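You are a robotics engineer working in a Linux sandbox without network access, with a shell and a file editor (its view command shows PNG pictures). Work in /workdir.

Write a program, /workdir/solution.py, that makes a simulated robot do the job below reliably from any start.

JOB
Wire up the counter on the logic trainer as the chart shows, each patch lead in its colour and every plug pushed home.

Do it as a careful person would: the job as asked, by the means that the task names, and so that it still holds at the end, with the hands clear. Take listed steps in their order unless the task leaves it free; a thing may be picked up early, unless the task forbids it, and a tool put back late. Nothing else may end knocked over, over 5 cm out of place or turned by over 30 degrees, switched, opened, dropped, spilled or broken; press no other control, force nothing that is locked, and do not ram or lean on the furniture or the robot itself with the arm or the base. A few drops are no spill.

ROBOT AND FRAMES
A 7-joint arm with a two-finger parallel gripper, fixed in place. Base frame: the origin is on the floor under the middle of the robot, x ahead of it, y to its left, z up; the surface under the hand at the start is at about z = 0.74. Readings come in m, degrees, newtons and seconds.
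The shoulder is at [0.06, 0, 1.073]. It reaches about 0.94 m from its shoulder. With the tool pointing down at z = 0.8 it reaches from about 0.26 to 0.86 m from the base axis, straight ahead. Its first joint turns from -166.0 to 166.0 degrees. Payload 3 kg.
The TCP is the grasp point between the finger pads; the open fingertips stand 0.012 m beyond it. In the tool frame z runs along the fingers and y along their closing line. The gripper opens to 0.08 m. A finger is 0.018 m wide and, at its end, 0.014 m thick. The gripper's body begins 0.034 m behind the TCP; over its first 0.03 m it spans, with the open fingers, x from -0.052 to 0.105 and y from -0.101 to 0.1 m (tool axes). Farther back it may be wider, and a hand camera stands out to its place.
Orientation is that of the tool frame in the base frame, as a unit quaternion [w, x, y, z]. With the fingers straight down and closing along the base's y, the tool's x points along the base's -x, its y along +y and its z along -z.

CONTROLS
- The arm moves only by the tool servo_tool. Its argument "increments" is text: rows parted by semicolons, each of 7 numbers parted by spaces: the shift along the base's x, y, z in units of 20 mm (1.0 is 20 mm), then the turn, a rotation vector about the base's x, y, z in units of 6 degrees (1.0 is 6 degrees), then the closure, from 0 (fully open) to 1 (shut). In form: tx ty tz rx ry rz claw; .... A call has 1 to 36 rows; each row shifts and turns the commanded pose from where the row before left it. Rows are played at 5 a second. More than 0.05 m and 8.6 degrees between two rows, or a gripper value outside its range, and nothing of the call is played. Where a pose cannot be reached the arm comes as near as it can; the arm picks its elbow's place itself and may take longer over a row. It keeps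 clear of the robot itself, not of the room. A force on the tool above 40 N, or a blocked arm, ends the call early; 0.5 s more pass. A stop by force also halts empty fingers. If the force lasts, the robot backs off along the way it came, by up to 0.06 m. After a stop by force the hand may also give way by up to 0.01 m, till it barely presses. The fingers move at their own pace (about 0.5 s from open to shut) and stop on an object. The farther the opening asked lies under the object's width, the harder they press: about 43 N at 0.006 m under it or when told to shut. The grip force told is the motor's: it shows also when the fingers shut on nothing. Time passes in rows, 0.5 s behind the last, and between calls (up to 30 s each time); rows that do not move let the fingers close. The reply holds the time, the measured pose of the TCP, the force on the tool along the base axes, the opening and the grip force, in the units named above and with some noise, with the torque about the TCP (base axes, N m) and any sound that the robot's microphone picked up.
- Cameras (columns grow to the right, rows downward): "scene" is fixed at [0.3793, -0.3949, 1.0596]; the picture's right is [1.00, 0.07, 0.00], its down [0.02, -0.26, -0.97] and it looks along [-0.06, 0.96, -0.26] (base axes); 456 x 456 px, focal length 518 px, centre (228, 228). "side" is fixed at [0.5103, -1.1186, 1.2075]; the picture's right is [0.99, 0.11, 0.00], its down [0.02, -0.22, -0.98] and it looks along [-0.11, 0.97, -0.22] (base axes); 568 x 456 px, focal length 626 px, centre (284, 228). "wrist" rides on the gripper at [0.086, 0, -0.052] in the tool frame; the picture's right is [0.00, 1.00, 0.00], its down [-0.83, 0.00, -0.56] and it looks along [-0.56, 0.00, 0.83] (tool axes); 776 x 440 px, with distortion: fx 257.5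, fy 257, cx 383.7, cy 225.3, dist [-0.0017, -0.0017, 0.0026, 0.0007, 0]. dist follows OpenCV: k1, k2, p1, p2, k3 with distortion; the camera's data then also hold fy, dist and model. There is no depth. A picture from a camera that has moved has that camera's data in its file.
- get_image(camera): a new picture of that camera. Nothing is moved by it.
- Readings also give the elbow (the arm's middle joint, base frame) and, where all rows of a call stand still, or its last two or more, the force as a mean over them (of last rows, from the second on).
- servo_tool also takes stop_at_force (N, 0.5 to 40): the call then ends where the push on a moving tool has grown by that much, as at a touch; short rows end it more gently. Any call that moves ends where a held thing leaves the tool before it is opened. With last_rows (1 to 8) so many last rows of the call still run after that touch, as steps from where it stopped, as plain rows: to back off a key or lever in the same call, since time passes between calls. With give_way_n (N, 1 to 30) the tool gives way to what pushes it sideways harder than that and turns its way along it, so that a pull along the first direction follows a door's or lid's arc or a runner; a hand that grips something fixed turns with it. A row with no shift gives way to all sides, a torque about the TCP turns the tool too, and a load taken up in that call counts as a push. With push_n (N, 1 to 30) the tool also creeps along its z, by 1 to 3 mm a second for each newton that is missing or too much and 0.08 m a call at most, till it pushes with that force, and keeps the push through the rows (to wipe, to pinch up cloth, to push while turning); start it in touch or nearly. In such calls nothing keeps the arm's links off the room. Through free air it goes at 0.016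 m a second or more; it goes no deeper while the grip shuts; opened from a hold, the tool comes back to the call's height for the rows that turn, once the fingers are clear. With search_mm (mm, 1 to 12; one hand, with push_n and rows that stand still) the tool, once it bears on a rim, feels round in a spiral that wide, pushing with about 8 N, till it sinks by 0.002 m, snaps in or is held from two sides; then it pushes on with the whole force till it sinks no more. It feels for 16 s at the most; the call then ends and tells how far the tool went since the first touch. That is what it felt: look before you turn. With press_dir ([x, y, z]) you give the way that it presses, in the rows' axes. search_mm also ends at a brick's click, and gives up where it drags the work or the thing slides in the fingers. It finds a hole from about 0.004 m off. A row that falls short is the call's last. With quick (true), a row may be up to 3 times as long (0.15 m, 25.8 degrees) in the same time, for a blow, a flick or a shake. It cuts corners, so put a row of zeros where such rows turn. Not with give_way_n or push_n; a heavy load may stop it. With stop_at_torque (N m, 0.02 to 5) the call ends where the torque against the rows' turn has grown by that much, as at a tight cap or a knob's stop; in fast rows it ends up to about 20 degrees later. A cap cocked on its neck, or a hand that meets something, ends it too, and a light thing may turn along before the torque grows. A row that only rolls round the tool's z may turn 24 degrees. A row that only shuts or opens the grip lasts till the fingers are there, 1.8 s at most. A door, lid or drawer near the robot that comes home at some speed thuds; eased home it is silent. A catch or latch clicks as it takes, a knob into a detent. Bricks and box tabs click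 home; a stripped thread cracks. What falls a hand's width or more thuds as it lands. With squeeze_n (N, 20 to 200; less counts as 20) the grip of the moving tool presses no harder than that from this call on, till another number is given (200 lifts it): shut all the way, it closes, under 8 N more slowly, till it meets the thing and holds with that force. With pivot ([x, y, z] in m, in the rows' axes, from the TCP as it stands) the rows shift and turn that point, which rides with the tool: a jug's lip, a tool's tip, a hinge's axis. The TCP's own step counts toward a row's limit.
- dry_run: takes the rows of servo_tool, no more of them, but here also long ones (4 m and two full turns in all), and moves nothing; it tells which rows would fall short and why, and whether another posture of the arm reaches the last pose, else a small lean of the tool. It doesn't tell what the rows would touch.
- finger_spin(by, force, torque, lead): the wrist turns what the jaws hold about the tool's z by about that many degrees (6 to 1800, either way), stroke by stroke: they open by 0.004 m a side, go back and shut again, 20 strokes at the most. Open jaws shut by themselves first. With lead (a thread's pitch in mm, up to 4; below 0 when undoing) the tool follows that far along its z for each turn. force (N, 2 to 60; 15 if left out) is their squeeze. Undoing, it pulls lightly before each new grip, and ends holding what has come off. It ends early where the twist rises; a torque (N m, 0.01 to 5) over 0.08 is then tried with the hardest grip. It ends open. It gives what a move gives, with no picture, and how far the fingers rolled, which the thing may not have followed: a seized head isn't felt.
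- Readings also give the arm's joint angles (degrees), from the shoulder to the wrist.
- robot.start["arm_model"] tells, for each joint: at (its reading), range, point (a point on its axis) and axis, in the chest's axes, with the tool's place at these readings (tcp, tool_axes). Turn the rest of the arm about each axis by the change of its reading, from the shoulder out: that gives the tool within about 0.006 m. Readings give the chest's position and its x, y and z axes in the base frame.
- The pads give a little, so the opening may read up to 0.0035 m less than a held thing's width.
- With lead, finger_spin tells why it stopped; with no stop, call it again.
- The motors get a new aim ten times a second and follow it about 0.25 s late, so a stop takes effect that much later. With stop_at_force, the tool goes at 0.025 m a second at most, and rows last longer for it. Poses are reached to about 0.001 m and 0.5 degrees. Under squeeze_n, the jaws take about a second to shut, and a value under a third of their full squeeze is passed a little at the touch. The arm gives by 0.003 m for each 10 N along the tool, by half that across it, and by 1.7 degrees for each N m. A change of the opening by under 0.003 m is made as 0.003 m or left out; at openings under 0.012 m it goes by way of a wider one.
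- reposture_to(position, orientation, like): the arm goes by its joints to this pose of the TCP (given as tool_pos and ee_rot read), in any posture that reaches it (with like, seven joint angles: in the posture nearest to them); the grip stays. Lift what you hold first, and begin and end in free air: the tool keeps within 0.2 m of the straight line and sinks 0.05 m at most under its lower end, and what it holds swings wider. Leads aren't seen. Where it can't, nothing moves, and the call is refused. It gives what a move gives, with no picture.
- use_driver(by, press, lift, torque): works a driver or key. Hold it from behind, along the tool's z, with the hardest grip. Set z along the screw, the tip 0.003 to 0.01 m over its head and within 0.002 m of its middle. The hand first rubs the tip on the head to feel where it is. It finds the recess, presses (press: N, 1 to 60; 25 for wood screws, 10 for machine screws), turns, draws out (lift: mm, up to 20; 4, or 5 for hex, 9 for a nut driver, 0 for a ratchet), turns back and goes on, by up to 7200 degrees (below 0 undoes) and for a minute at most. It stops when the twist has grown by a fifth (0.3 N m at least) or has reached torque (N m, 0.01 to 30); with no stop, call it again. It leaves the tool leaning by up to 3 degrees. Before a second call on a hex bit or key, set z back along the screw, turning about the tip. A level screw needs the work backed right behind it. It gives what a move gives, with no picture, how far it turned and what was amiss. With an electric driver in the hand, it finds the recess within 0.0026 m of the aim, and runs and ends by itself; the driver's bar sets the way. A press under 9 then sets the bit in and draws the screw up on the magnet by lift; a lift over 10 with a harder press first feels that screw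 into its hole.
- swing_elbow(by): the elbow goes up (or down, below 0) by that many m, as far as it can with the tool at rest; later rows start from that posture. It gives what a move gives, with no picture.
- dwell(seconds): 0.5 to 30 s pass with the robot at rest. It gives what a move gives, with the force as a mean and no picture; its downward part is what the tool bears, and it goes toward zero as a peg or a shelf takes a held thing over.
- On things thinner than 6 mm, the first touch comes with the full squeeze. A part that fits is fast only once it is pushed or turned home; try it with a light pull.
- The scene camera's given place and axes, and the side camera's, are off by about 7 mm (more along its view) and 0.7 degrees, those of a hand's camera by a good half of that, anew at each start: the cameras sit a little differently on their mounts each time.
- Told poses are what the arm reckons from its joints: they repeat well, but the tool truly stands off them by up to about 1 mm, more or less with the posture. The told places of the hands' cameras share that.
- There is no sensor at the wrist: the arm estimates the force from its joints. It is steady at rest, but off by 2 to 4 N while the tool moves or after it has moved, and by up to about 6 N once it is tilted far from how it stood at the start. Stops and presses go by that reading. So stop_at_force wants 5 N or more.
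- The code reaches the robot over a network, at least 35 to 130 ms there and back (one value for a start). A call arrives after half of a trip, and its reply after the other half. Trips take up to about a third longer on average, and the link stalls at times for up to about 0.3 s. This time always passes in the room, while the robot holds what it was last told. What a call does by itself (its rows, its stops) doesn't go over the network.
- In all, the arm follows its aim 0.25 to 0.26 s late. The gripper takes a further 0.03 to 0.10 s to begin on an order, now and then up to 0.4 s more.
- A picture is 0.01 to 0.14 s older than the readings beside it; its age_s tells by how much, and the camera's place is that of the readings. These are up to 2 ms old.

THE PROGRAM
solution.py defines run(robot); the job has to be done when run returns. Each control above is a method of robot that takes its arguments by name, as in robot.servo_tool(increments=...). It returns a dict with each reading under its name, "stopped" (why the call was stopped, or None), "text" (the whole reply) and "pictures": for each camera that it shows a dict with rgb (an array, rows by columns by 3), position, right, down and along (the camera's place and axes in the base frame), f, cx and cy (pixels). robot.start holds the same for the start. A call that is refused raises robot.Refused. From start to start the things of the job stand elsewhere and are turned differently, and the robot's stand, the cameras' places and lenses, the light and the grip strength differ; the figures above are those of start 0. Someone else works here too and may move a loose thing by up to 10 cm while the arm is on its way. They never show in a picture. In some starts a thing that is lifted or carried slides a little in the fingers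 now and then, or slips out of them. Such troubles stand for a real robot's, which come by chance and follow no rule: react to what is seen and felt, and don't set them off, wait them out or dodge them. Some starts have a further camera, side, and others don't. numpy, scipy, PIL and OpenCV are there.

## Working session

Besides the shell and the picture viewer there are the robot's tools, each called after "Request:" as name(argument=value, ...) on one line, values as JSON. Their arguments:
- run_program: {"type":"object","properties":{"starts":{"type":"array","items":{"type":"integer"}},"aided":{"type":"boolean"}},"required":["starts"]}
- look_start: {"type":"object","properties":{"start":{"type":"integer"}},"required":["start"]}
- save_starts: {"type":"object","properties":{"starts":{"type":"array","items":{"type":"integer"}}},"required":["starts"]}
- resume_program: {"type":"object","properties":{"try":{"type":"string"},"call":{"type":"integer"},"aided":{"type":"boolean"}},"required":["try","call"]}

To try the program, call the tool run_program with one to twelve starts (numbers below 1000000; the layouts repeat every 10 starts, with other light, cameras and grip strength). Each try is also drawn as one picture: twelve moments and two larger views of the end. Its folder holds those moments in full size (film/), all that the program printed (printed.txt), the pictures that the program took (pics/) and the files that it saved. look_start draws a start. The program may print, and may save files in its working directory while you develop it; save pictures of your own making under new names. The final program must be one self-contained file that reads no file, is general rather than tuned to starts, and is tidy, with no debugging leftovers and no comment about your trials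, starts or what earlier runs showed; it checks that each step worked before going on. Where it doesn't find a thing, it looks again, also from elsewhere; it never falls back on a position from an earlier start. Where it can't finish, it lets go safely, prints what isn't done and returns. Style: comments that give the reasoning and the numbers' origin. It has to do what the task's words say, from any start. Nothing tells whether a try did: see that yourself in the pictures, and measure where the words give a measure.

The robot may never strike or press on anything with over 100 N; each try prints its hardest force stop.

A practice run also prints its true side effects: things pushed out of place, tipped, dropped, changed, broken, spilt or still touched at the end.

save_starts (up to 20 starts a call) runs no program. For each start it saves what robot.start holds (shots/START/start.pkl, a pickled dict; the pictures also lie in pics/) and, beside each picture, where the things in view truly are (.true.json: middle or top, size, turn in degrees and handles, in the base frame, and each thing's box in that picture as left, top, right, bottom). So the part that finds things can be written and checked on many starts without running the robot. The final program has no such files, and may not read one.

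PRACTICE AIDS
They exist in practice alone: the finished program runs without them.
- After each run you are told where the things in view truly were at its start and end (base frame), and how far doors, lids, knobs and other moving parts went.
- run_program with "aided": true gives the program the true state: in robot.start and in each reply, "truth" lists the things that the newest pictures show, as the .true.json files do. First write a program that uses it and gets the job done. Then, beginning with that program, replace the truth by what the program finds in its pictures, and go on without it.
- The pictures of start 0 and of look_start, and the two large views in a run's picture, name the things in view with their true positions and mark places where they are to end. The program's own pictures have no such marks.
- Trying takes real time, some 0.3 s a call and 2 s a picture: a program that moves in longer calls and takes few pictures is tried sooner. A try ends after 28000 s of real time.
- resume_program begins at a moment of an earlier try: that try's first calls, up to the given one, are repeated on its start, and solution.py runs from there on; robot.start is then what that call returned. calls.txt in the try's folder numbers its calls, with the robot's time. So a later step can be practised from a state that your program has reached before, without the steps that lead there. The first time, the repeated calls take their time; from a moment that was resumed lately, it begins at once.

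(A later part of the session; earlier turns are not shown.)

```bash
cd /workdir; ls; cat src/f_job.py
```

```text
__pycache__
build.sh
dev
pics
runs
shots
solution.py
src
start0
t34.pkl
view


# A yard is a stretch of free mat on which a lead is laid out: the places of its far and its near plug.
FRONT_YARD = np.array([(-145, -135, 0), (-30, -135, 0)], float)
LEFT_YARD = np.array([(-325, -95, 0), (-220, 20, 0)], float)
SPARE_YARD = np.array([(110, -128, 0), (-120, -135, 0)], float)
# The chart: colour, first socket, second socket. The two leads that lie in front of the case go first,
# since the hand could not reach them past a full row of display sockets.
LEADS = [('green', '4', 'Q4'), ('blue', '8', 'Q8'), ('red', 'Q1', '1'), ('yellow', 'Q2', '2'),
         ('white', 'CLK', 'SLOW'), ('black', 'CLEAR', 'OUT')]
# Where the camera points at each socket, so that the fingers pass between the neighbours, the hand
# stays clear of the chart and the button, and the cord leaves towards its yard, not the table's edge.
SIDES = {'8': 30, '4': 30, '2': -45, '1': -45, 'Q8': -120, 'Q4': -120, 'Q2': 0, 'Q1': -30,
         'CLK': 0, 'SLOW': -115, 'CLEAR': -30, 'OUT': -110}
# Places on the case's top edge where a plug can be swung upright, and the azimuth into the case.
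# The camera comes down over the panel there, so they lie between the rows of sockets.
LANES = [(np.array([x, y, 0.0]), side) for x, y, side in
         ((100, -85, 90), (-86, -85, 90), (-140, 13, 0), (-140, -62, 0), (140, -12, 180))]
GRIP = np.array([-0.5, 0.0, 7.0])       # where the barrel is pinched, in the tool's frame
LOW = 70.0                              # the tool's height while it draws a lead over the table
HIGH = 115.0                            # and over the panel, where the loops of cord stand 80 mm high
HANGING = 385.0                         # where a whole lead hangs clear above those loops
SEATED = 28.0                           # the tool's height at a plug that is home
STILL = [(np.zeros(3), np.zeros(3))]


def at_height(place, height):
    return np.r_[place[:2], height]


class Scene:
    """Pictures of one moment, and what they show of a lead."""

    def __init__(self, bench, pictures):
        self.bench, self.views = bench, [bench.view(picture) for picture in pictures]
        self.likes = {colour: [likeness(view.rgb, bench.white, colour) for view in self.views] for colour, _, _ in LEADS}

    def join(self, other):
        self.views += other.views
        self.likes = {colour: likes + other.likes[colour] for colour, likes in self.likes.items()}

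    def plugs(self, colour, middle, reach):
        """The loose plugs of a colour. A true one fits by 0.6 to 1, a false one by less and 0.2 under it,
        and it lies within a cord's length of its lead's other end."""
        anchors = [SOCKETS[socket] for socket, lead in self.bench.filled.items() if lead == colour]
        plugs = [plug for plug in find_plugs(self.views, self.likes[colour], middle, reach)
                 if self.bench.clearance(plug.middle[None]) > 1 and plug.fit > 0.3
                 and all(np.linalg.norm(plug.middle - anchor) < CORD - TAIL for anchor in anchors)]
        log('   plugs', colour, [(round(float(p.fit), 2), np.round(p.middle).astype(int).tolist(), round(azimuth(p.axis)), round(np.degrees(np.arcsin(-p.axis[2])))) for p in plugs[:3]])  #D
        return [plug for plug in plugs[:2 - len(anchors)] if plug.fit > max(0.5, plugs[0].fit - 0.2)]

    def cord(self, colour, start, direction, length):
        return trace_cord(self.views, self.likes[colour], start, direction, length)

    def clutter(self, colour, middle):
        """Points, 2 mm apart, of the other leads round a place."""
        likes = np.max([likes for other, likes in self.likes.items() if other != colour], 0)
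        points = np.vstack([grid(at_height(middle, ground(middle) + height), 25, 2.0) for height in (2, 6, 10)])
        return points[agreement(self.views, likes, points) > 0.4]


def on_the_right(plug, plugs):
    """Whether a plug lies beside its lead's other one, and on the right as seen along their pins."""
    return any(np.linalg.norm(other.middle - plug.middle) < 60 and other.axis @ plug.axis > 0.5
               and np.cross(plug.axis, other.middle - plug.middle)[2] > 0 for other in plugs)


def caught(points, place, axes, opening, margin=0.0):
    """How many of these points the fingers would land on or close on."""
    x, y, z = ((points - place) @ axes).T
    return np.sum((np.abs(x) < 9 + margin) & (np.abs(y) < opening / 2 + 14 + margin) & (z < 13 + margin))


class Job:
    def __init__(self, robot):
        self.arm = Arm(robot)
        robot.arm = self.arm  #D
        self.bench = Bench(self.arm)
        self.hints = {}     # colour: where its loose plug was last seen or laid
        self.random = np.random.default_rng(0)
        log('## frame', self.arm.frame.origin, self.arm.frame.yaw, 'mount', self.bench.mount * 10, 'edges', [np.round([self.bench.inside(e, np.array(p)) for p in ([-150, 0, 0], [150, 0, 0], [0, -150, 0])]).tolist() for e in self.bench.edges])  #D

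    def tag(self, *tag):  #D
        self.arm.robot.tag = tag  #D

    def yard(self, places):
        """A yard kept off the table's edge and the wall by three times the scatter of a hanging plug."""
        return self.bench.keep_off(places, front=72, wall=95)

    def rise(self, height):
        if self.arm.place[2] < height - 2:
            self.arm.move(at_height(self.arm.place, height), speed=120)

    def withdraw(self):
        """Lifts the open hand clear. Where a loop of cord hooks onto a finger, the hand backs out
        sideways before it could lift the case (12 N), and False is given."""
        arm = self.arm
        for tries, way in enumerate((1, -1, -1, 1)):
            if arm.place[2] > 145 or arm.move(at_height(arm.place, 150), speed=25, stop_at_force=9):
                return tries == 0
            log('## hooked', arm.place, arm.force); scene_(arm, '', 'hooked')  #D
            arm.shift(-np.clip(arm.place[2] - 40, 0, 20) * UP, 40)
            arm.shift(40 * way * level(side_and_tilt(arm.axes)[0]), 25, stop_at_force=7)
        return False

    def look_from(self, places):
        """Looks down from these places, with the hand's broad side clear of the room's wall."""
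        places = [self.arm.in_reach(place) for place in self.bench.keep_off(np.array(places, float), wall=135)]
        self.rise(150)
        self.arm.reposture(places[0], hand(-90))
        pictures = [self.bench.look()]
        for place in places[1:]:
            self.arm.move(place, hand(-90), 200)
            pictures.append(self.bench.look())
        return Scene(self.bench, pictures)

    def survey(self):
        """Notes where each lead lies. Two rows of three views cover the table twice."""
        scene = self.look_from([(x, y, 220) for x, y in ((-220, -140), (0, -140), (200, -140), (200, 10), (0, 10), (-220, 10))])
        for colour, *sockets in LEADS:
            wired = all(socket in self.bench.filled for socket in sockets)
            plugs = [] if wired else scene.plugs(colour, np.array([-30, -50, 0]), 400)
            self.hints[colour] = plugs[0].middle if plugs else None
        return scene

    def look_near(self, spot):
        over = self.bench.keep_off(np.array([min(spot[0], 270), min(spot[1], 30), 165]), wall=190)
        return self.look_from([over + [-55, -15, 0], over + [55, 15, 0], over + [0, -50, -15]])

    def find(self, colour):
        """The loose plugs of a colour and the scene that shows them."""
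        for again in (False, True):
            if again or self.hints.get(colour) is None:
                self.survey()
            if self.hints[colour] is not None:
                scene = self.look_near(self.hints[colour])
                plugs = scene.plugs(colour, self.hints[colour], 150)
                if plugs:
                    return plugs, scene
        raise Trouble('no loose plug is found')

    def plan_grasp(self, plug, others, clutter):
        """The best way to pinch a plug across its barrel, camera on the pin's side, or None:
        (cost, the tool's place, its axes, the opening, where along the plug it is pinched)."""
        side, dip = azimuth(plug.axis), np.degrees(np.arcsin(-plug.axis[2]))
        barrels = np.vstack([np.zeros((0, 3))] + [other.at(np.arange(BACK + 4, FRONT, 3)) for other in others])
        plans = []
        # A pinch at -10 leaves the barrel's front half free for the wall, and 8 mm of it between the pads.
        # A grip that is askew by 20 degrees turns the plug as it closes, and needs a wider opening.
        for along, lean, (skew, opening) in itertools.product((-12, -10, -8, -6), (0, 10, -10, 20, -20),
                                                              ((0, 24), (0, 18), (0, 15), (20, 25), (-20, 25))):
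            axes = hand(side + skew, lean)
            place = plug.at(along) - axes @ GRIP
            tips = place + hand_points(opening)[0] @ axes.T
            lift = max(0, ground(place) + 1.5 - tips[:, 2].min())       # the fingertips just clear the table
            place = place + lift * UP
            crowd = caught(clutter, place, axes, opening)       # a cord gives up to 40, a barrel more
            cost = (abs(along + 10) / 2 + abs(dip + lean - 20) / 25 + abs(lean) / 10 + abs(skew) / 8
                    + abs(24 - opening) / 4 + lift / 2 + crowd / 8)
            if lift < 4.5 and crowd < 50 and not caught(barrels, place, axes, opening, BARREL):
                gap = self.bench.room(place, axes, opening)
                if gap > 2.5:
                    plans.append((cost + 12 / gap, place, axes, opening, along))
        return min(plans, key=lambda plan: plan[0], default=None)

    def close_on(self, place, axes):
        """Comes down gently on a place and shuts the fingers, lightly enough for a barrel to turn in them."""
        arm = self.arm
        arm.follow([(place + 40 * UP, axes), (place + 13 * UP, axes)], 100)
        arm.move(place, axes, 25, stop_at_force=8)
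        if arm.place[2] > place[2] + 3.5:
            raise Trouble('something lies under the fingers')
        arm.grip(0, squeeze_n=20)

    def pick(self, colour, right):
        """Picks up a loose plug of that colour, of two side by side the right or the left one as asked.
        Gives where along it the fingers pinch, and its swing."""
        arm = self.arm
        self.tag(colour, 'find')  #D
        plugs, scene = self.find(colour)
        self.hints[colour] = plugs[0].middle
        plans = [(plan[0] - 5 * plug.fit + 10 * (on_the_right(plug, plugs) != right), plug, plan) for plug in plugs for plan in
                 [self.plan_grasp(plug, [other for other in plugs if other is not plug], scene.clutter(colour, plug.middle))] if plan]
        if not plans:
            raise Trouble('the plug lies too near to something')
        _, plug, (_, place, axes, arm.opening, _) = min(plans, key=lambda plan: plan[0])
        # Two near views fix the plug to a millimetre, and show that it is still there.
        self.tag(colour, 'near')  #D
        level_hand = hand(side_and_tilt(axes)[0])
        aside = level_hand[:, 1] * (45 if level_hand[:, 1] @ (place - [0, -120, 0]) < 0 else -45)
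        arm.reposture(at_height(place + aside, ground(place) + 145), level_hand)
        pictures = [self.bench.look()]
        arm.move(self.bench.keep_off(at_height(place - 15 * level_hand[:, 0], place[2] + 75), chart=40), level_hand)
        scene = Scene(self.bench, pictures + [self.bench.look()])
        plugs = scene.plugs(colour, plug.middle, 45)
        same = [other for other in plugs if np.linalg.norm(other.middle - plug.middle) < 12 and other.axis @ plug.axis > 0.8]
        plan = same and self.plan_grasp(same[0], [other for other in plugs if other not in same], scene.clutter(colour, plug.middle))
        if not plan:
            raise Trouble('the plug is not as it seemed')
        _, place, axes, arm.opening, along = plan
        log('## grasp', place, plan[0], np.round(side_and_tilt(axes)[0]), np.round(np.linalg.norm(side_and_tilt(axes)[1])), arm.opening, along, 'crowd', caught(scene.clutter(colour, plug.middle), place, axes, arm.opening)); inhand(arm, colour, 'table')  #D
        self.close_on(place, axes)
        if not self.has_barrel():
            arm.grip(plan[3])
            raise Trouble('the fingers missed the barrel')
        arm.follow([(place + 25 * UP, axes), (at_height(place, max(LOW, place[2] + 70)), hand(arm.easy_side()))], 100)
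        return along, swing_of(Plug(GRIP, same[0].axis @ axes))

    def has_barrel(self):
        return 8.5 < self.arm.width < 13        # the barrel reads 10 to 12, the cord 2 to 3

    def check_hold(self):
        if not self.has_barrel():
            raise Trouble('the barrel has slipped from the fingers')

    def pinch_cord(self, colour, length):
        """Takes a lead by its cord, as near to a loose plug as may be and within length of it."""
        arm = self.arm
        self.tag(colour, 'fetch')  #D
        scene, spot = self.survey(), self.hints[colour]
        if spot is None:
            raise Trouble('the lead is not found')
        scene.join(self.look_near(spot))
        plugs = scene.plugs(colour, spot, 150)
        cords = [scene.cord(colour, plug.at(TAIL), -plug.axis, length + 2 * STEP) for plug in plugs]
        plans = []
        for cord in cords:
            log('   cord', len(cord), np.round(cord[::6]).astype(int).tolist())  #D
            own = np.vstack([plug.at(np.arange(BACK, TIP, 3)) for plug in plugs] + [other for other in cords if other is not cord])
            for i in range(3, len(cord) - 2):
                way = unit(cord[i - 2] - cord[i + 2])
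                place = at_height(cord[i], max(cord[i, 2] + 4, ground(cord[i]) + 12.5))
                clutter = scene.clutter(colour, place)
                for side, opening in itertools.product((0, 180), (18, 12)):
                    axes = hand(azimuth(way) + side)
                    gap = self.bench.room(place, axes, opening)
                    if gap > 2.5 and abs(way[2]) < 0.75:
                        crowd = caught(clutter, place, axes, opening, 1) + 15 * caught(own, place, axes, opening, 3)
                        # The random part keeps a second try off the very spot where the first one failed.
                        plans.append((i * STEP / 30 + side / 180 + (18 - opening) / 4 + crowd / 4 + 15 / gap
                                      + self.random.uniform(0, 1), place, axes, opening))
        if not plans:
            raise Trouble('no free stretch of its cord is seen')
        _, place, axes, arm.opening = min(plans, key=lambda plan: plan[0])
        log('## pinch', place, side_and_tilt(axes)[0], arm.opening, min(plans, key=lambda plan: plan[0])[0])  #D
        arm.reposture(at_height(place, 150), axes)
        self.close_on(place, axes)
        if arm.width < 1.2:
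            raise Trouble('the cord is not between the fingers')

    def sides(self, socket, lean=0.0):
        """The camera's azimuths that leave the hand room at a socket, the best one first."""
< truncated lines 265-425 >
...m.place, self.arm.axes

    def press_flat(self, colour, lane, force):
        """Presses the barrel flat against the wall, which leaves it straight within a degree or two.
        Gives a shot of it, and its middle in the tool's frame to about 2 mm."""
        arm, (edge, side) = self.arm, lane
        inward, axes = level(side), hand(side)
        # At a height of 16 the fingertips clear the panel, and the pin the table, by 4 mm. The barrel
        # turns at 5 N until it lies flat, and then not before 14 N.
        arm.follow([(edge - out * inward + height * UP, axes) for out, height in ((13, arm.place[2]), (15, 16), (11, 16))], 60)
        felt = not arm.shift(18 * inward, 2.6, stop_at_force=force)
        touch = arm.pose[0]
        arm.follow([(arm.place - 8 * inward, axes), (arm.place - 20 * inward + 60 * UP, axes)], 90, rest=1)
        self.check_hold()
        self.tag(colour, 'upright')  #D
        shot = self.shoot()       # the push may have slid the case
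        offset = np.clip((edge - arm.frame.from_base(touch)) @ inward - BARREL, -7, 4)
        middle = fit_nose([shot], np.array([offset, 0, 17 - offset]), UP)
        log('   flat', felt, middle, 'side', side); inhand(arm, colour, 'upright')  #D
        if not felt:
            raise Trouble('the plug did not meet the wall')
        return shot, middle

    def straighten(self, colour, lane):
        """Presses the plug flat and checks the result; gives what press_flat does, and the swing that is left.
        Things on the table can pass for the pin, so a swing is the middle one of three views."""
        arm = self.arm
        for force in (8, 10):
            shot, middle = self.press_flat(colour, lane, force)
            swings = [pin_swing(shot, self.bench.white, middle)]
            # Only a plug that is held short gives the wall's edge the lever to turn it too far.
            least = -25 if middle[2] < 21 else 0
            log('   swing', swings[0])  #D
            for shift in ((0, 25, -15), (-20, -45, 0)) if abs(max(swings[0], least)) > 4 else ():
                arm.move(arm.place + arm.axes @ shift, speed=80, rest=1)
                swings.append(pin_swing(self.shoot(), self.bench.white, middle))
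            swing = max(np.median(swings), least)
            if len(swings) > 1: log('## swing', swing, np.array(swings)); inhand(self.arm, colour, 'upright')  #D
            if swing < 5:
                break
        # A weak grip lets the plug turn too far, a strong one too little. The hand makes up for that by
        # leaning, but not so far forward that the camera would meet the plugs.
        return shot, middle, swing if abs(swing) > 4 and swing < 12 else 0.0

    def feel(self, place, axes):
        """Lowers the tool from 5 mm above a place till the pin bears; gives the height that it stops at."""
        arm = self.arm
        height = max(place[2] + 5, arm.place[2] + 3)
        arm.follow([(at_height(arm.place, height), axes), (at_height(place, height), axes)], 30, rest=1)
        arm.shift((place[2] - 10 - height) * UP, 8, stop_at_force=7)
        return arm.place[2]

    def insert(self, colour, socket, anchor, shot, middle, swing, again):
        """Pushes the upright plug home; if that fails, it is lifted out again and False is given."""
        arm, side = self.arm, self.sides(socket, -swing)[0]
        # From here on the plug's middle is in the plug's own axes, which stand upright as the hand leans.
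        upright, axes, twist = hand(side), hand(side, -swing), turn([0, swing, 0])
        middle = (middle + FRONT * UP) @ twist - FRONT * UP
        aim = SOCKETS[socket] - upright @ (middle + TIP * UP)      # the tool's place when the tip is at the socket's mouth
        self.carry(aim + 14 * UP, axes, anchor)
        self.check_hold()
        self.tag(colour, 'hover')  #D
        shots = [shot, self.shoot()]
        inhand(arm, colour, 'hover')  #D
        if self.bench.lost:
            raise Trouble('the trainer is not where it was')
        # A picture gives only the ray on which the plug lies. Touching the panel beside the socket, where
        # the fingers miss the neighbours, tells how far the plug stands out, and so its place on that ray.
        spots = sorted((aim + 7 * level(side + angle) for angle in (0, 180, 90, -90)),
                       key=lambda spot: -min(self.bench.room(spot, axes, 11), 6))
        floor = self.feel(spots[0] + 2 * UP, axes)
        if floor > aim[2] + 3.5:        # a cord under the pin would feel like that
            floor = min(floor, self.feel(spots[1] + 2 * UP, axes))
        guess = np.array([middle[0] - (floor - aim[2]), 0, floor - TIP])
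        arm.move(at_height(arm.place, floor + 8), axes, 40, rest=1)
        self.check_hold()
        self.tag(colour, 'touch')  #D
        shots.append(self.shoot())
        middle = fit_nose([(view, place, tool @ twist) for view, place, tool in shots], guess, np.array([1.0, 0, 0]))
        mouth = locate_ring(shots[1][0], SOCKETS[socket], 2.0)
        aim = (SOCKETS[socket] if mouth is None else mouth) - upright @ (middle + TIP * UP)
        log('   touch', middle, 'side', side, 'ring', None if mouth is None else mouth - SOCKETS[socket])  #D
        heard = len(arm.heard)
        # The mouth takes a pin that is 2 mm off, and it sinks by a millimetre or more where it does.
        for off in ((0, 0), (2.5, 0), (-2.5, 0), (5, 0), (-5, 0), (0, 2.5), (0, -2.5)):
            depth = floor - self.feel(aim + upright[:, :2] @ off, axes)
            log('   felt', off, 'depth', depth, 'hand', (arm.place - aim) @ upright)  #D
            pushes = self.push(floor, heard) if depth > 1.2 else 0
            if pushes:
                break
            floor -= 0.2        # each touch pushes the plug back that far in the fingers
        self.tag(colour, 'in'); self.bench.look(); inhand(arm, colour, 'in ' + arm.heard[heard:])  #D
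        pressed = arm.place[2]
        self.ease_off()
        self.ease_off()
        log('   sprang', arm.place[2] - pressed, arm.force)  #D
        # A plug that is home stays there within 0.8 mm; one that springs back has cord under its barrel.
        # If it had to be rocked, less than that is reason enough to try once more.
        if 'snap' not in arm.heard[heard:] or arm.place[2] > pressed + (0.5 if pushes > 3 and not again else 1.2):
            if self.pull():
                self.rise(HIGH)
                return False
            print(f'The {colour} plug in {socket} may not be home, and it sticks too fast to be pulled out.')
            log('## TROUBLE stuck')  #D
            self.press(29)
            self.ease_off()
        self.bench.filled[socket] = colour
        arm.grip(18)
        if not self.withdraw() and 'pop' not in arm.heard[heard:]:
            self.regrip(socket, self.press_again)
        scene_(arm, colour, 'up')  #D
        return True

    def ease_off(self):
        """Takes the strain out of the arm, which gives by 0.4 mm for each newton."""
        self.arm.shift(UP * np.clip(0.4 * self.arm.force[2], 0, 14), 40)

    def push(self, floor, heard):
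        """Pushes ever harder until the plug snaps home, rocking it in case it is wedged. Gives the
        number of pushes, or 0 if the first, light one shows that the pin is not in the socket."""
        arm = self.arm
        for pushes, (force, rock) in enumerate(((12, 0), (24, 0), (29, 0), (29, 3.5), (29, -7)), 1):
            if rock:
                self.ease_off()
                arm.shift(rock * arm.axes[:, 0], 10)
            self.press(force)
            depth = floor - arm.place[2]
            log('   pushed', force, rock, arm.heard[heard:], 'depth', depth, 'F', arm.force @ arm.axes)  #D
            if depth < 4:
                self.ease_off()
                return 0
            if 'snap' not in arm.heard[heard:] and force > 25 and depth > 9:
                arm.shift(-4 * UP, 8)       # 9 N more than can be asked for
            if arm.place[2] < 21:       # lower, the fingers would reach the button
                break
            if 'snap' in arm.heard[heard:]:
                self.press(max(force, 24))      # the snap comes 1.5 mm before the barrel meets the panel
                log('   pushed on', 'depth', floor - arm.place[2], 'F', arm.force @ arm.axes)  #D
                break
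        return pushes

    def let_go(self, colour, anchor, yard, upright=True):
        """Puts down whatever is held in its yard, and lifts the hand. An upright plug is leant so
        that it falls with its pin away from its cord."""
        arm = self.arm
        if arm.opening == 0 and arm.width > 1.2:
            if anchor:
                # 205 mm from its socket the cord lies straight but slack, unless it is hitched round something.
                heading = azimuth(yard.mean(0) - SOCKETS[anchor])
                near, far = self.bench.keep_off(SOCKETS[anchor] + np.outer([150, 205], level(heading)), front=50, wall=95)
                self.carry(at_height(near, HIGH), hand(heading), anchor)
                slack = arm.move(at_height(far, HIGH), speed=25, stop_at_force=5)
                spot = far if slack else at_height(arm.place - 25 * level(heading), 0)
            else:
                heading, spot = azimuth(yard[1] - yard[0]), yard[1]
                with contextlib.suppress(Trouble):
                    self.lay(colour, yard, upright)
            self.put_down(colour, spot, hand(heading, 30))
            scene_(arm, colour, 'put')  #D
        else:
            arm.grip(max(arm.opening, 18))
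            self.withdraw()

    def take(self, colour, anchor, yard, right=False):
        """Picks up a plug. Where that fails twice, the whole lead is laid out afresh and None is given."""
        for _ in range(2):
            try:
                return self.pick(colour, right)
            except Trouble as trouble:
                print(f'{colour} lead: {trouble}')
                log('## TROUBLE', colour, trouble)  #D
                self.let_go(colour, anchor, yard)
        try:
            if not anchor:
                self.pinch_cord(colour, 150)
                self.draw_out(colour, yard)
            elif self.regrip(anchor, self.pull):
                del self.bench.filled[anchor]
                self.draw_out(colour, yard)
            else:       # pinched near its plug, the cord has the same reach as with the plug in the hand
                self.pinch_cord(colour, 40)
                self.let_go(colour, anchor, yard)
        except Trouble as trouble:
            print(f'{colour} lead: {trouble}')
            log('## TROUBLE', colour, trouble)  #D
            self.let_go(colour, anchor, yard)
        return None

    def set_aside(self, colour):
        """Moves a loose lead to the front of the case, out of the left yard. A cord keeps the bend in
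        which it lay; taken by its right plug, it bulges towards the case and not the table's edge."""
        log('## =====', colour, 'aside', 0)  #D
        yard = self.yard(SPARE_YARD)
        if self.take(colour, None, yard, right=True):
            self.let_go(colour, None, yard, upright=False)

    def plug_in(self, colour, socket, anchor):
        """One try at putting a loose plug into a socket; the lead's other end is in anchor, or loose.
        Begun with its left plug, a lead arches behind the sockets instead of falling across them."""
        yard = self.yard(FRONT_YARD if (anchor or socket).isdigit() else LEFT_YARD)
        grasp = self.take(colour, anchor, yard)
        if not grasp:
            return
        try:
            if not anchor:
                self.lay(colour, yard, upright=False)
            edge, side = lane = self.choose_lane(SOCKETS[anchor] if anchor else yard[0] + 200 * unit(yard[1] - yard[0]))
            self.swing_upright(colour, lane, *grasp)
            swing = 0.0
            # After a failed push the plug is straightened anew: it may have turned in the fingers.
            # If the hand leant for a swing the first time, that swing may have been misread.
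            for again in (False, True):
                if again:
                    log('## TROUBLE', colour, socket, 'again')  #D
                    self.carry(edge - 30 * level(side) + LOW * UP, hand(side), anchor)
                shot, middle, seen = self.straighten(colour, lane)
                swing = 0.0 if swing else seen
                # At the front wall the cord points at the table's edge, and its far end may slide over.
                if side == 90 and not anchor and not self.lies_in(shot[0], colour, yard):
                    log('## relay')  #D
                    self.lay(colour, yard, upright=True)
                if self.insert(colour, socket, anchor, shot, middle, swing, again):
                    return
            raise Trouble('it does not go home')
        except Trouble as trouble:
            print(f'{colour} plug for {socket}: {trouble}')
            log('## TROUBLE', colour, socket, trouble)  #D
            self.let_go(colour, anchor, yard)

    def wire(self, colour, sockets, attempts):
        """Plugs in those ends of a lead that are still loose."""
        for attempt in range(attempts):
            empty = [socket for socket in sockets if socket not in self.bench.filled]
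            if empty and self.bench.lost:
                self.survey()
            if not empty or self.bench.lost:
                return
            log('## =====', colour, empty[0], attempt)  #D
            heard = len(self.arm.heard)
            self.plug_in(colour, empty[0], next((socket for socket in sockets if socket not in empty), None))
            if 'pop' in self.arm.heard[heard:]:
                self.check_sockets()

    def check_sockets(self):
        """Strikes off each socket whose ring shows again: its plug has been pulled out."""
        self.tag('', 'check')  #D
        scene = self.look_from([(-110, -70, 150), (0, -30, 150), (110, -70, 150)])
        for socket in list(self.bench.filled):
            if any(locate_ring(view, SOCKETS[socket], 2.0) is not None for view in scene.views):
                log('## EMPTY', socket)  #D
                self.hints[self.bench.filled.pop(socket)] = None

    def undone(self):
        return [lead for lead in LEADS if not all(socket in self.bench.filled for socket in lead[1:])]


def run(robot):
    robot = Spy(robot)  #D
    try:
        job = Job(robot)
    except Trouble as trouble:
        print(f'Not done: no lead is wired, as {trouble}.')
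        return
    for first_pass in (True, False):
        for colour, *sockets in job.undone():
            if first_pass and colour == 'red' and not job.bench.lost:
                job.set_aside('black')
            job.wire(colour, sockets, 6 if first_pass else 3)
        job.check_sockets()
    for colour, first, second in job.undone():
        print(f'Not done: the {colour} lead from {first} to {second}.')
    log('## END', len(job.bench.filled))  #D
```

```bash
cd /workdir; cat src/a_base.py; cat build.sh; cat src/x_dbg.py
```

```text
import contextlib
import itertools

import cv2
import numpy as np
from scipy.optimize import least_squares
from scipy.spatial.transform import Rotation
from scipy.stats import theilslopes

# Lengths are in mm and angles in degrees. Once the trainer is found, all places are in its frame:
# origin in the middle of the panel, x to the right, y towards the chart, z up from the panel's face.
UP = np.array([0.0, 0.0, 1.0])

# The trainer, measured in calibrated pictures of its panel.
SOCKETS = {'SLOW': (-112, 45), 'FAST': (-112, 12), 'OUT': (-112, -55), 'CLK': (-58, 45),
           'CLEAR': (-58, -19), 'CARRY': (-58, -55), 'Q1': (-14, 45), 'Q2': (-14, 12),
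           'Q4': (-14, -21), 'Q8': (-14, -55), '8': (32, -55), '4': (61, -55), '2': (90, -55),
           '1': (119, -55)}
SOCKETS = {name: np.array([x, y, 0.0]) for name, (x, y) in SOCKETS.items()}
BUTTON = np.array([-112.0, -35.0, 0.0])
HALF = np.array([140.0, 85.0])      # half the case's length and depth
TABLE = -34.0                       # the table top lies the case's height under the panel
PANEL_HEIGHT = 740 - TABLE          # base frame, to within a few mm
SHOULDER = np.array([60.0, 0.0, 1073.0])    # base frame


class Trouble(Exception):
    """A step did not work; the caller looks again and starts the step over."""


def unit(v):
    return v / np.maximum(np.linalg.norm(v, axis=-1, keepdims=True), 1e-9)


def azimuth(v):
    return np.degrees(np.arctan2(v[1], v[0]))


def wrap(angle):
    return (angle + 180) % 360 - 180


def level(angle):
    """The level unit vector of that azimuth."""
    return np.array([np.cos(np.radians(angle)), np.sin(np.radians(angle)), 0.0])


def turn(vector):
    """The rotation matrix of a rotation vector in degrees."""
    return Rotation.from_rotvec(vector, degrees=True).as_matrix()


def hand(side, lean=0.0):
    """Axes of a hand that points down, with its camera (+x) at the azimuth side. A positive lean
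    swings the fingers towards that azimuth, which lifts the camera."""
    x = level(side)
    y = np.cross(-UP, x)
    return turn(y * lean) @ np.column_stack([x, y, -UP])


def side_and_tilt(axes):
    """Splits the hand's axes into the azimuth of its camera and a tilt (a rotation vector)."""
    pivot = np.cross(-UP, axes[:, 2])
    tilt = unit(pivot) * np.degrees(np.arctan2(np.linalg.norm(pivot), -axes[2, 2]))
    return azimuth(turn(-tilt) @ axes[:, 0]), tilt


class Frame:
    """A level frame, given by its origin and its yaw in the base frame."""

    def __init__(self, origin=(0, 0, 0), yaw=0.0):
        self.origin, self.yaw, self.axes = np.array(origin, float), yaw, turn(UP * yaw)

    def to_base(self, points):
        return self.origin + points @ self.axes.T

    def from_base(self, points):
        return (points - self.origin) @ self.axes


class Arm:
    """Moves the tool, and tells its readings, in a frame of choice."""

    def __init__(self, robot):
        self.robot, self.frame = robot, Frame()
        self.opening, self.heard = 80.0, ''
        self.note(robot.start)
        camera = View(robot.start['pictures']['wrist'])
        self.camera = ((camera.place - self.place) @ self.axes, camera.axes @ self.axes)    # in the tool's frame

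    def note(self, reading):
        w, x, y, z = reading['ee_rot']
        self.reading = reading
        self.pose = (np.array(reading['tool_pos']) * 1000, Rotation.from_quat([x, y, z, w]).as_matrix())
        self.heard += str(reading.get('heard') or '')

    def picture(self):
        """A new wrist picture. The arm settles by a millimetre after a call, so its pose is taken
        anew from the camera's."""
        picture = self.robot.get_image(camera='wrist')['pictures']['wrist']
        camera = View(picture)
        axes = camera.axes.T @ self.camera[1]
        self.pose = (camera.place - axes @ self.camera[0], axes)
        return picture

    @property
    def place(self):
        return self.frame.from_base(self.pose[0])

    @property
    def axes(self):
        return self.frame.axes.T @ self.pose[1]

    @property
    def force(self):
        return np.array(self.reading['ft_force']) @ self.frame.axes

    @property
    def width(self):
        return self.reading['width'] * 1000

    def bearing(self, place):
        """Azimuth of a place as seen from the shoulder, base frame."""
        return azimuth(self.frame.to_base(place) - SHOULDER)

    def wrist_angle(self, place, side, near=-45.0):
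        """The last joint's angle with the elbow straight up. Its range is -209..119, so of the
        equal angles the one nearest to -45 is best; the elbow's swing bridges the 32 degree gap."""
        return near + wrap(self.bearing(place) - (side + self.frame.yaw + 180) - near)

    def easy_side(self):
        """The camera's azimuth that is nearest to its present one and leaves the last joint 24 degrees
        to either stop. Nearer to a stop, the elbow drifts until the first joint is at its own."""
        side = side_and_tilt(self.axes)[0]
        wrist = self.wrist_angle(self.place, side, self.reading['joint angles'][6])
        return side + wrist - np.clip(wrist, -185, 95)

    def in_reach(self, place):
        """A place drawn in until a hand that points down gets there. By the arm's model the wrist then
        stands 210 mm above it and 88 mm nearer, and at most 720 mm from the shoulder; 20 are spared."""
        out = self.frame.to_base(place) - SHOULDER
        reach = 88 + np.sqrt(700 ** 2 - (out[2] + 210) ** 2)
        return place - max(np.hypot(*out[:2]) - reach, 0) * level(azimuth(out) - self.frame.yaw)

    def play(self, steps, **options):
        """Plays (shift, rotation vector) steps; tells whether they all ran."""
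        rows = [' '.join(f'{v:.4f}' for v in (*(self.frame.axes @ shift / 20),
                                              *(self.frame.axes @ spin / 6), 1 - self.opening / 80))
                for shift, spin in steps]
        for first in range(0, len(rows), 36):
            self.note(self.robot.servo_tool(increments=';'.join(rows[first:first + 36]), **options))
            if self.reading['stopped']:
                return False
        return True

    def follow(self, poses, speed=150.0, ease=1, rest=0, **options):
        """Goes through (place, axes) poses in straight lines, rolling the way the wrist allows.
        Each shift is spread over ease rows, and rest rows of standing still come last."""
        place, axes = self.place, self.axes
        side, tilt = side_and_tilt(axes)
        wrist = self.wrist_angle(place, side, self.reading['joint angles'][6])
        shifts, spins = [], []
        for goal, goal_axes in poses:
            goal_side, goal_tilt = side_and_tilt(goal_axes)
            small = abs(wrap(goal_side - side)) < 20
            goal_wrist = self.wrist_angle(goal, goal_side, wrist if small else -45.0)
            roll = wrap(self.bearing(goal) - self.bearing(place)) - (goal_wrist - wrist)
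            # A row lasts 0.2 s and may turn by 8.6 degrees.
            count = int(max(np.linalg.norm(goal - place) / (0.2 * speed),
                            np.hypot(roll, np.linalg.norm(goal_tilt - tilt)) / 8)) + 1
            for share in np.arange(1, count + 1) / count:
                then = turn(tilt + (goal_tilt - tilt) * share) @ hand(side + roll * share)
                shifts.append((goal - place) / count)
                spins.append(Rotation.from_matrix(then @ axes.T).as_rotvec(degrees=True))
                axes = then
            place, side, tilt, wrist = goal, goal_side, goal_tilt, goal_wrist
        shifts = np.transpose([np.convolve(column, [1 / ease] * ease + [0] * rest) for column in np.transpose(shifts)])
        return self.play(itertools.zip_longest(shifts, spins, fillvalue=np.zeros(3)), **options)

    def move(self, place, axes=None, speed=150.0, **options):
        return self.follow([(np.array(place, float), self.axes if axes is None else axes)], speed, **options)

    def shift(self, by, speed=100.0, **options):
        """Shifts the commanded pose, which under a load lies ahead of the measured one."""
        count = int(np.linalg.norm(by) / (0.2 * speed)) + 1
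        return self.play([(np.array(by) / count, np.zeros(3))] * count, **options)

    def grip(self, opening, **options):
        self.opening = opening
        self.shift(np.zeros(3), **options)

    def reposture(self, place, axes):
        """Goes to a pose with the elbow straight up; rolling the tool in rows lets it wander."""
        x, y, z, w = Rotation.from_matrix(self.frame.axes @ axes).as_quat()
        like = [self.bearing(place), 10, 0, 120, 0, 50, self.wrist_angle(place, side_and_tilt(axes)[0])]
        try:
            self.note(self.robot.reposture_to(position=(self.frame.to_base(place) / 1000).tolist(),
                                              orientation=[w, x, y, z], like=[float(a) for a in like]))
        except self.robot.Refused:
            self.move(place, axes)


class View:
    """A picture with its camera's pose in a frame. The mount is the camera's error on the hand:
    a shift and a rotation vector in the camera's own axes."""

    def __init__(self, picture, frame=Frame(), mount=np.zeros(6)):
        self.picture, self.rgb = picture, picture['rgb']
        left, _, right = np.linalg.svd([picture['right'], picture['down'], picture['along']])
        told = left @ right
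        self.place = frame.from_base(np.array(picture['position']) * 1000 + mount[:3] @ told)
        self.axes = turn(mount[3:]) @ told @ frame.axes
        self.focal = np.array([picture['f'], picture.get('fy', picture['f'])])
        self.centre = np.array([picture['cx'], picture['cy']])
        self.dist = np.array(picture.get('dist', np.zeros(5)), float)

    def project(self, points):
        seen = (points - self.place) @ self.axes.T
        flat = np.clip(seen[..., :2] / np.maximum(seen[..., 2:], 1e-3), -3, 3)
        x, y = flat[..., 0], flat[..., 1]
        k1, k2, p1, p2, _ = self.dist
        r2 = x * x + y * y
        gain = 1 + k1 * r2 + k2 * r2 * r2
        return np.stack([x * gain + 2 * p1 * x * y + p2 * (r2 + 2 * x * x),
                         y * gain + 2 * p2 * x * y + p1 * (r2 + 2 * y * y)], -1) * self.focal + self.centre

    def sample(self, image, points):
        """The image's values at a (rows, columns, 3) array of points; zero outside the picture."""
        return cv2.remap(image, self.project(points).astype(np.float32), None, cv2.INTER_LINEAR)


def grid(middle, count, step):
    """Level square grid of points, count steps to each side; x runs along the rows."""
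    ticks = np.arange(-count, count + 1) * step
    return middle + np.stack([*np.meshgrid(ticks, ticks), np.zeros((len(ticks), len(ticks)))], -1)


def ring_scores(view, middle, count, step):
    """How well a socket's printed ring (6.2 mm in radius) fits at each point of a level grid."""
    margin = int(9 / step)
    radius = np.linalg.norm(grid(np.zeros(3), margin, step), axis=-1)
    ring = -np.exp(-((radius - 6.2) / 1.2) ** 2).astype(np.float32)
    mask = ((radius > 3.6) & (radius < 8.8)).astype(np.float32)
    plan = view.sample(view.rgb.mean(2, dtype=np.float32), grid(middle, count + margin, step))
    scores = cv2.matchTemplate(plan, ring, cv2.TM_CCOEFF_NORMED, mask=mask)
    return np.where(np.abs(scores) <= 1, scores, 0)


def locate_ring(view, near, reach):
    """The middle of the socket ring within reach of a place, or None."""
    step = 0.25
    count = int(reach / step)
    scores = ring_scores(view, near, count, step)
    row, column = np.unravel_index(scores.argmax(), scores.shape)
    if scores[row, column] < 0.7 or not (0 < row < 2 * count and 0 < column < 2 * count):
        return None
    peak = [(a - c) / (2 * (a + c - 2 * b) - 1e-9) for a, b, c in
            (scores[row, column - 1:column + 2], scores[row - 1:row + 2, column])]
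    return near + step * np.array([column - count + peak[0], row - count + peak[1], 0])


def spot_trainer(view):
    """Searches a picture for the pattern of the sockets; gives its mean fit and the panel's frame."""
    reach, rim = 400, 135          # mm searched to each side; the farthest socket from the middle
    size = 2 * reach + 1
    pattern = np.array(list(SOCKETS.values()))
    best = (0.0, Frame())
    # The camera may sit 15 mm off along its view, which makes the panel seem higher or lower.
    for height in PANEL_HEIGHT + np.array([-15, 0, 15]):
        middle = np.r_[view.place[:2] + view.axes[2, :2] * 250, height]
        scores = cv2.dilate(np.maximum(ring_scores(view, middle, reach + rim, 1.0), 0) ** 2, np.ones((5, 5)))
        for yaw in np.arange(0, 360, 1.5):
            corners = np.round(pattern @ turn(UP * yaw).T).astype(int)[:, :2] + rim
            fits = sum(scores[y:y + size, x:x + size] for x, y in corners) / len(pattern)
            row, column = np.unravel_index(fits.argmax(), fits.shape)
            if fits[row, column] > best[0]:
                best = (fits[row, column], Frame(middle + [column - reach, row - reach, 0], wrap(yaw)))
    return best


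def adjust(pictures, frame, mount, reaches):
    """Fits the panel's frame and the camera's mount to the socket rings in the pictures."""
    for reach in reaches:
        sightings = []
        for picture in pictures:
            view = View(picture, frame, mount)
            pairs = [(socket, locate_ring(view, socket, reach)) for socket in SOCKETS.values()]
            pairs = np.array([pair for pair in pairs if pair[1] is not None])
            if len(pairs):
                sightings.append((picture, pairs[:, 0], view.project(pairs[:, 1])))
        if sum(len(sockets) for _, sockets, _ in sightings) < 5 * len(pictures):
            raise Trouble('too few sockets are seen')

        def errors(x):
            # Weak pulls on the mount and on the panel's height keep them sane while there are few views.
            pulls = np.r_[x[4:] * [.1, .1, .05, .5, .5, .5], 0.2 * (x[2] - PANEL_HEIGHT)]
            return np.concatenate([(View(picture, Frame(x[:3], x[3]), x[4:]).project(sockets) - pixels).ravel()
                                   for picture, sockets, pixels in sightings] + [pulls])

        x = least_squares(errors, np.r_[frame.origin, frame.yaw, mount], loss='soft_l1', f_scale=0.5).x
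        frame, mount = Frame(x[:3], x[3]), x[4:]
    return frame, mount
#!/bin/bash
# build.sh [final | exp.py]
cd /workdir/src
if [ "$1" = final ]; then cat [a-w]_*.py | grep -v '#D$' | cat -s | python3 -c "
import sys,re
s=sys.stdin.read()
s=re.sub(r'\n+(?=(def |class ))','\n\n\n',s)
print(s.rstrip())" > ../solution.py
elif [ -n "$1" ]; then cat [a-w]_*.py x_dbg.py ../dev/harness.py ../dev/$1 > ../solution.py
else cat [a-w]_*.py x_dbg.py > ../solution.py; fi
python3 -m py_compile ../solution.py && wc -l ../solution.py

import time, pickle
_log=open('log.txt','w',buffering=1)
def log(*a): _log.write(' '.join(str(np.round(x,1).tolist() if isinstance(x,np.ndarray) else (round(float(x),2) if isinstance(x,(float,np.floating)) else x)) for x in a)+'\n')
_SKIP=('text','truth','pictures','time_s','tool_pos','ee_rot','ft_force','torque','width','grasp_force','joint angles','elbow','chest position','chest axes',"joints allow a turn about the tool's z of",'mean force','stops so far')
class Spy:
    def __init__(s,r): s.r=r; s.start=r.start; s.Refused=r.Refused; s.arm=None; s.tag=('',''); s.truth=[]; s.n=0; s.pics=[]; s.t0=time.time()
    def __getattr__(s,name):
        f=getattr(s.r,name)
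        def call(**kw):
            s.n+=1; o=f(**kw); s.truth=o.get('truth',s.truth)
            if name=='get_image' and s.arm:
                p=o['pictures'][kw['camera']]
                s.pics.append(dict(n=s.n,tag=s.tag,cam=kw['camera'],position=list(p['position']),truth=[t for t in o.get('truth',[]) if 'plug' in t['name']],frame=(s.arm.frame.origin,s.arm.frame.yaw),place=s.arm.place,axes=s.arm.axes,width=s.arm.width))
                pickle.dump(s.pics,open('pics.pkl','wb'))
            if 'tool_pos' in o and s.arm:
                old=s.arm.reading,s.arm.pose,s.arm.heard; s.arm.note(o); sd,tl=side_and_tilt(s.arm.axes)
                log(' ',s.n,name[:4],o['time_s'],s.arm.place,round(sd),round(np.linalg.norm(tl)),'F',s.arm.force,'w',s.arm.width,'q',np.round(o['joint angles']).astype(int).tolist(),f'{time.time()-s.t0:.0f}s',{k:v for k,v in kw.items() if k not in('increments','position','orientation','like')} or '',{k:str(v)[:150] for k,v in o.items() if k not in _SKIP and v} or '')
                s.arm.reading,s.arm.pose,s.arm.heard=old
            return o
        return call
def true_plugs(arm,col):
    out=[]
    for t in arm.robot.truth:
        if t['name']==col+' patch plug':
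            y,ti=np.radians(t['yaw']),np.radians(t.get('tilt',0))
            out.append((arm.frame.from_base(np.array(t['centre'])*1000),np.array([np.sin(y)*np.sin(ti),-np.cos(y)*np.sin(ti),-np.cos(ti)])@arm.frame.axes))
    return out
def inhand(a,col,tag=''):
    ps=true_plugs(a,col)
    if not ps: log('##',tag,'not seen'); return
    c,d=min(ps,key=lambda q:np.linalg.norm(q[0]-a.place))
    cl=a.axes.T@(c-a.place); dl=a.axes.T@d
    log('##',tag,'c',cl,'tilt',round(np.degrees(np.arccos(np.clip(dl[2],-1,1)))),'|',[(np.round(c).astype(int).tolist(),round(azimuth(d)),round(np.degrees(np.arcsin(-d[2])))) for c,d in ps])
    return cl,dl
def scene_(a,col,tag):
    a.robot.tag=(col,tag); a.robot.get_image(camera='scene'); inhand(a,col,tag)
```

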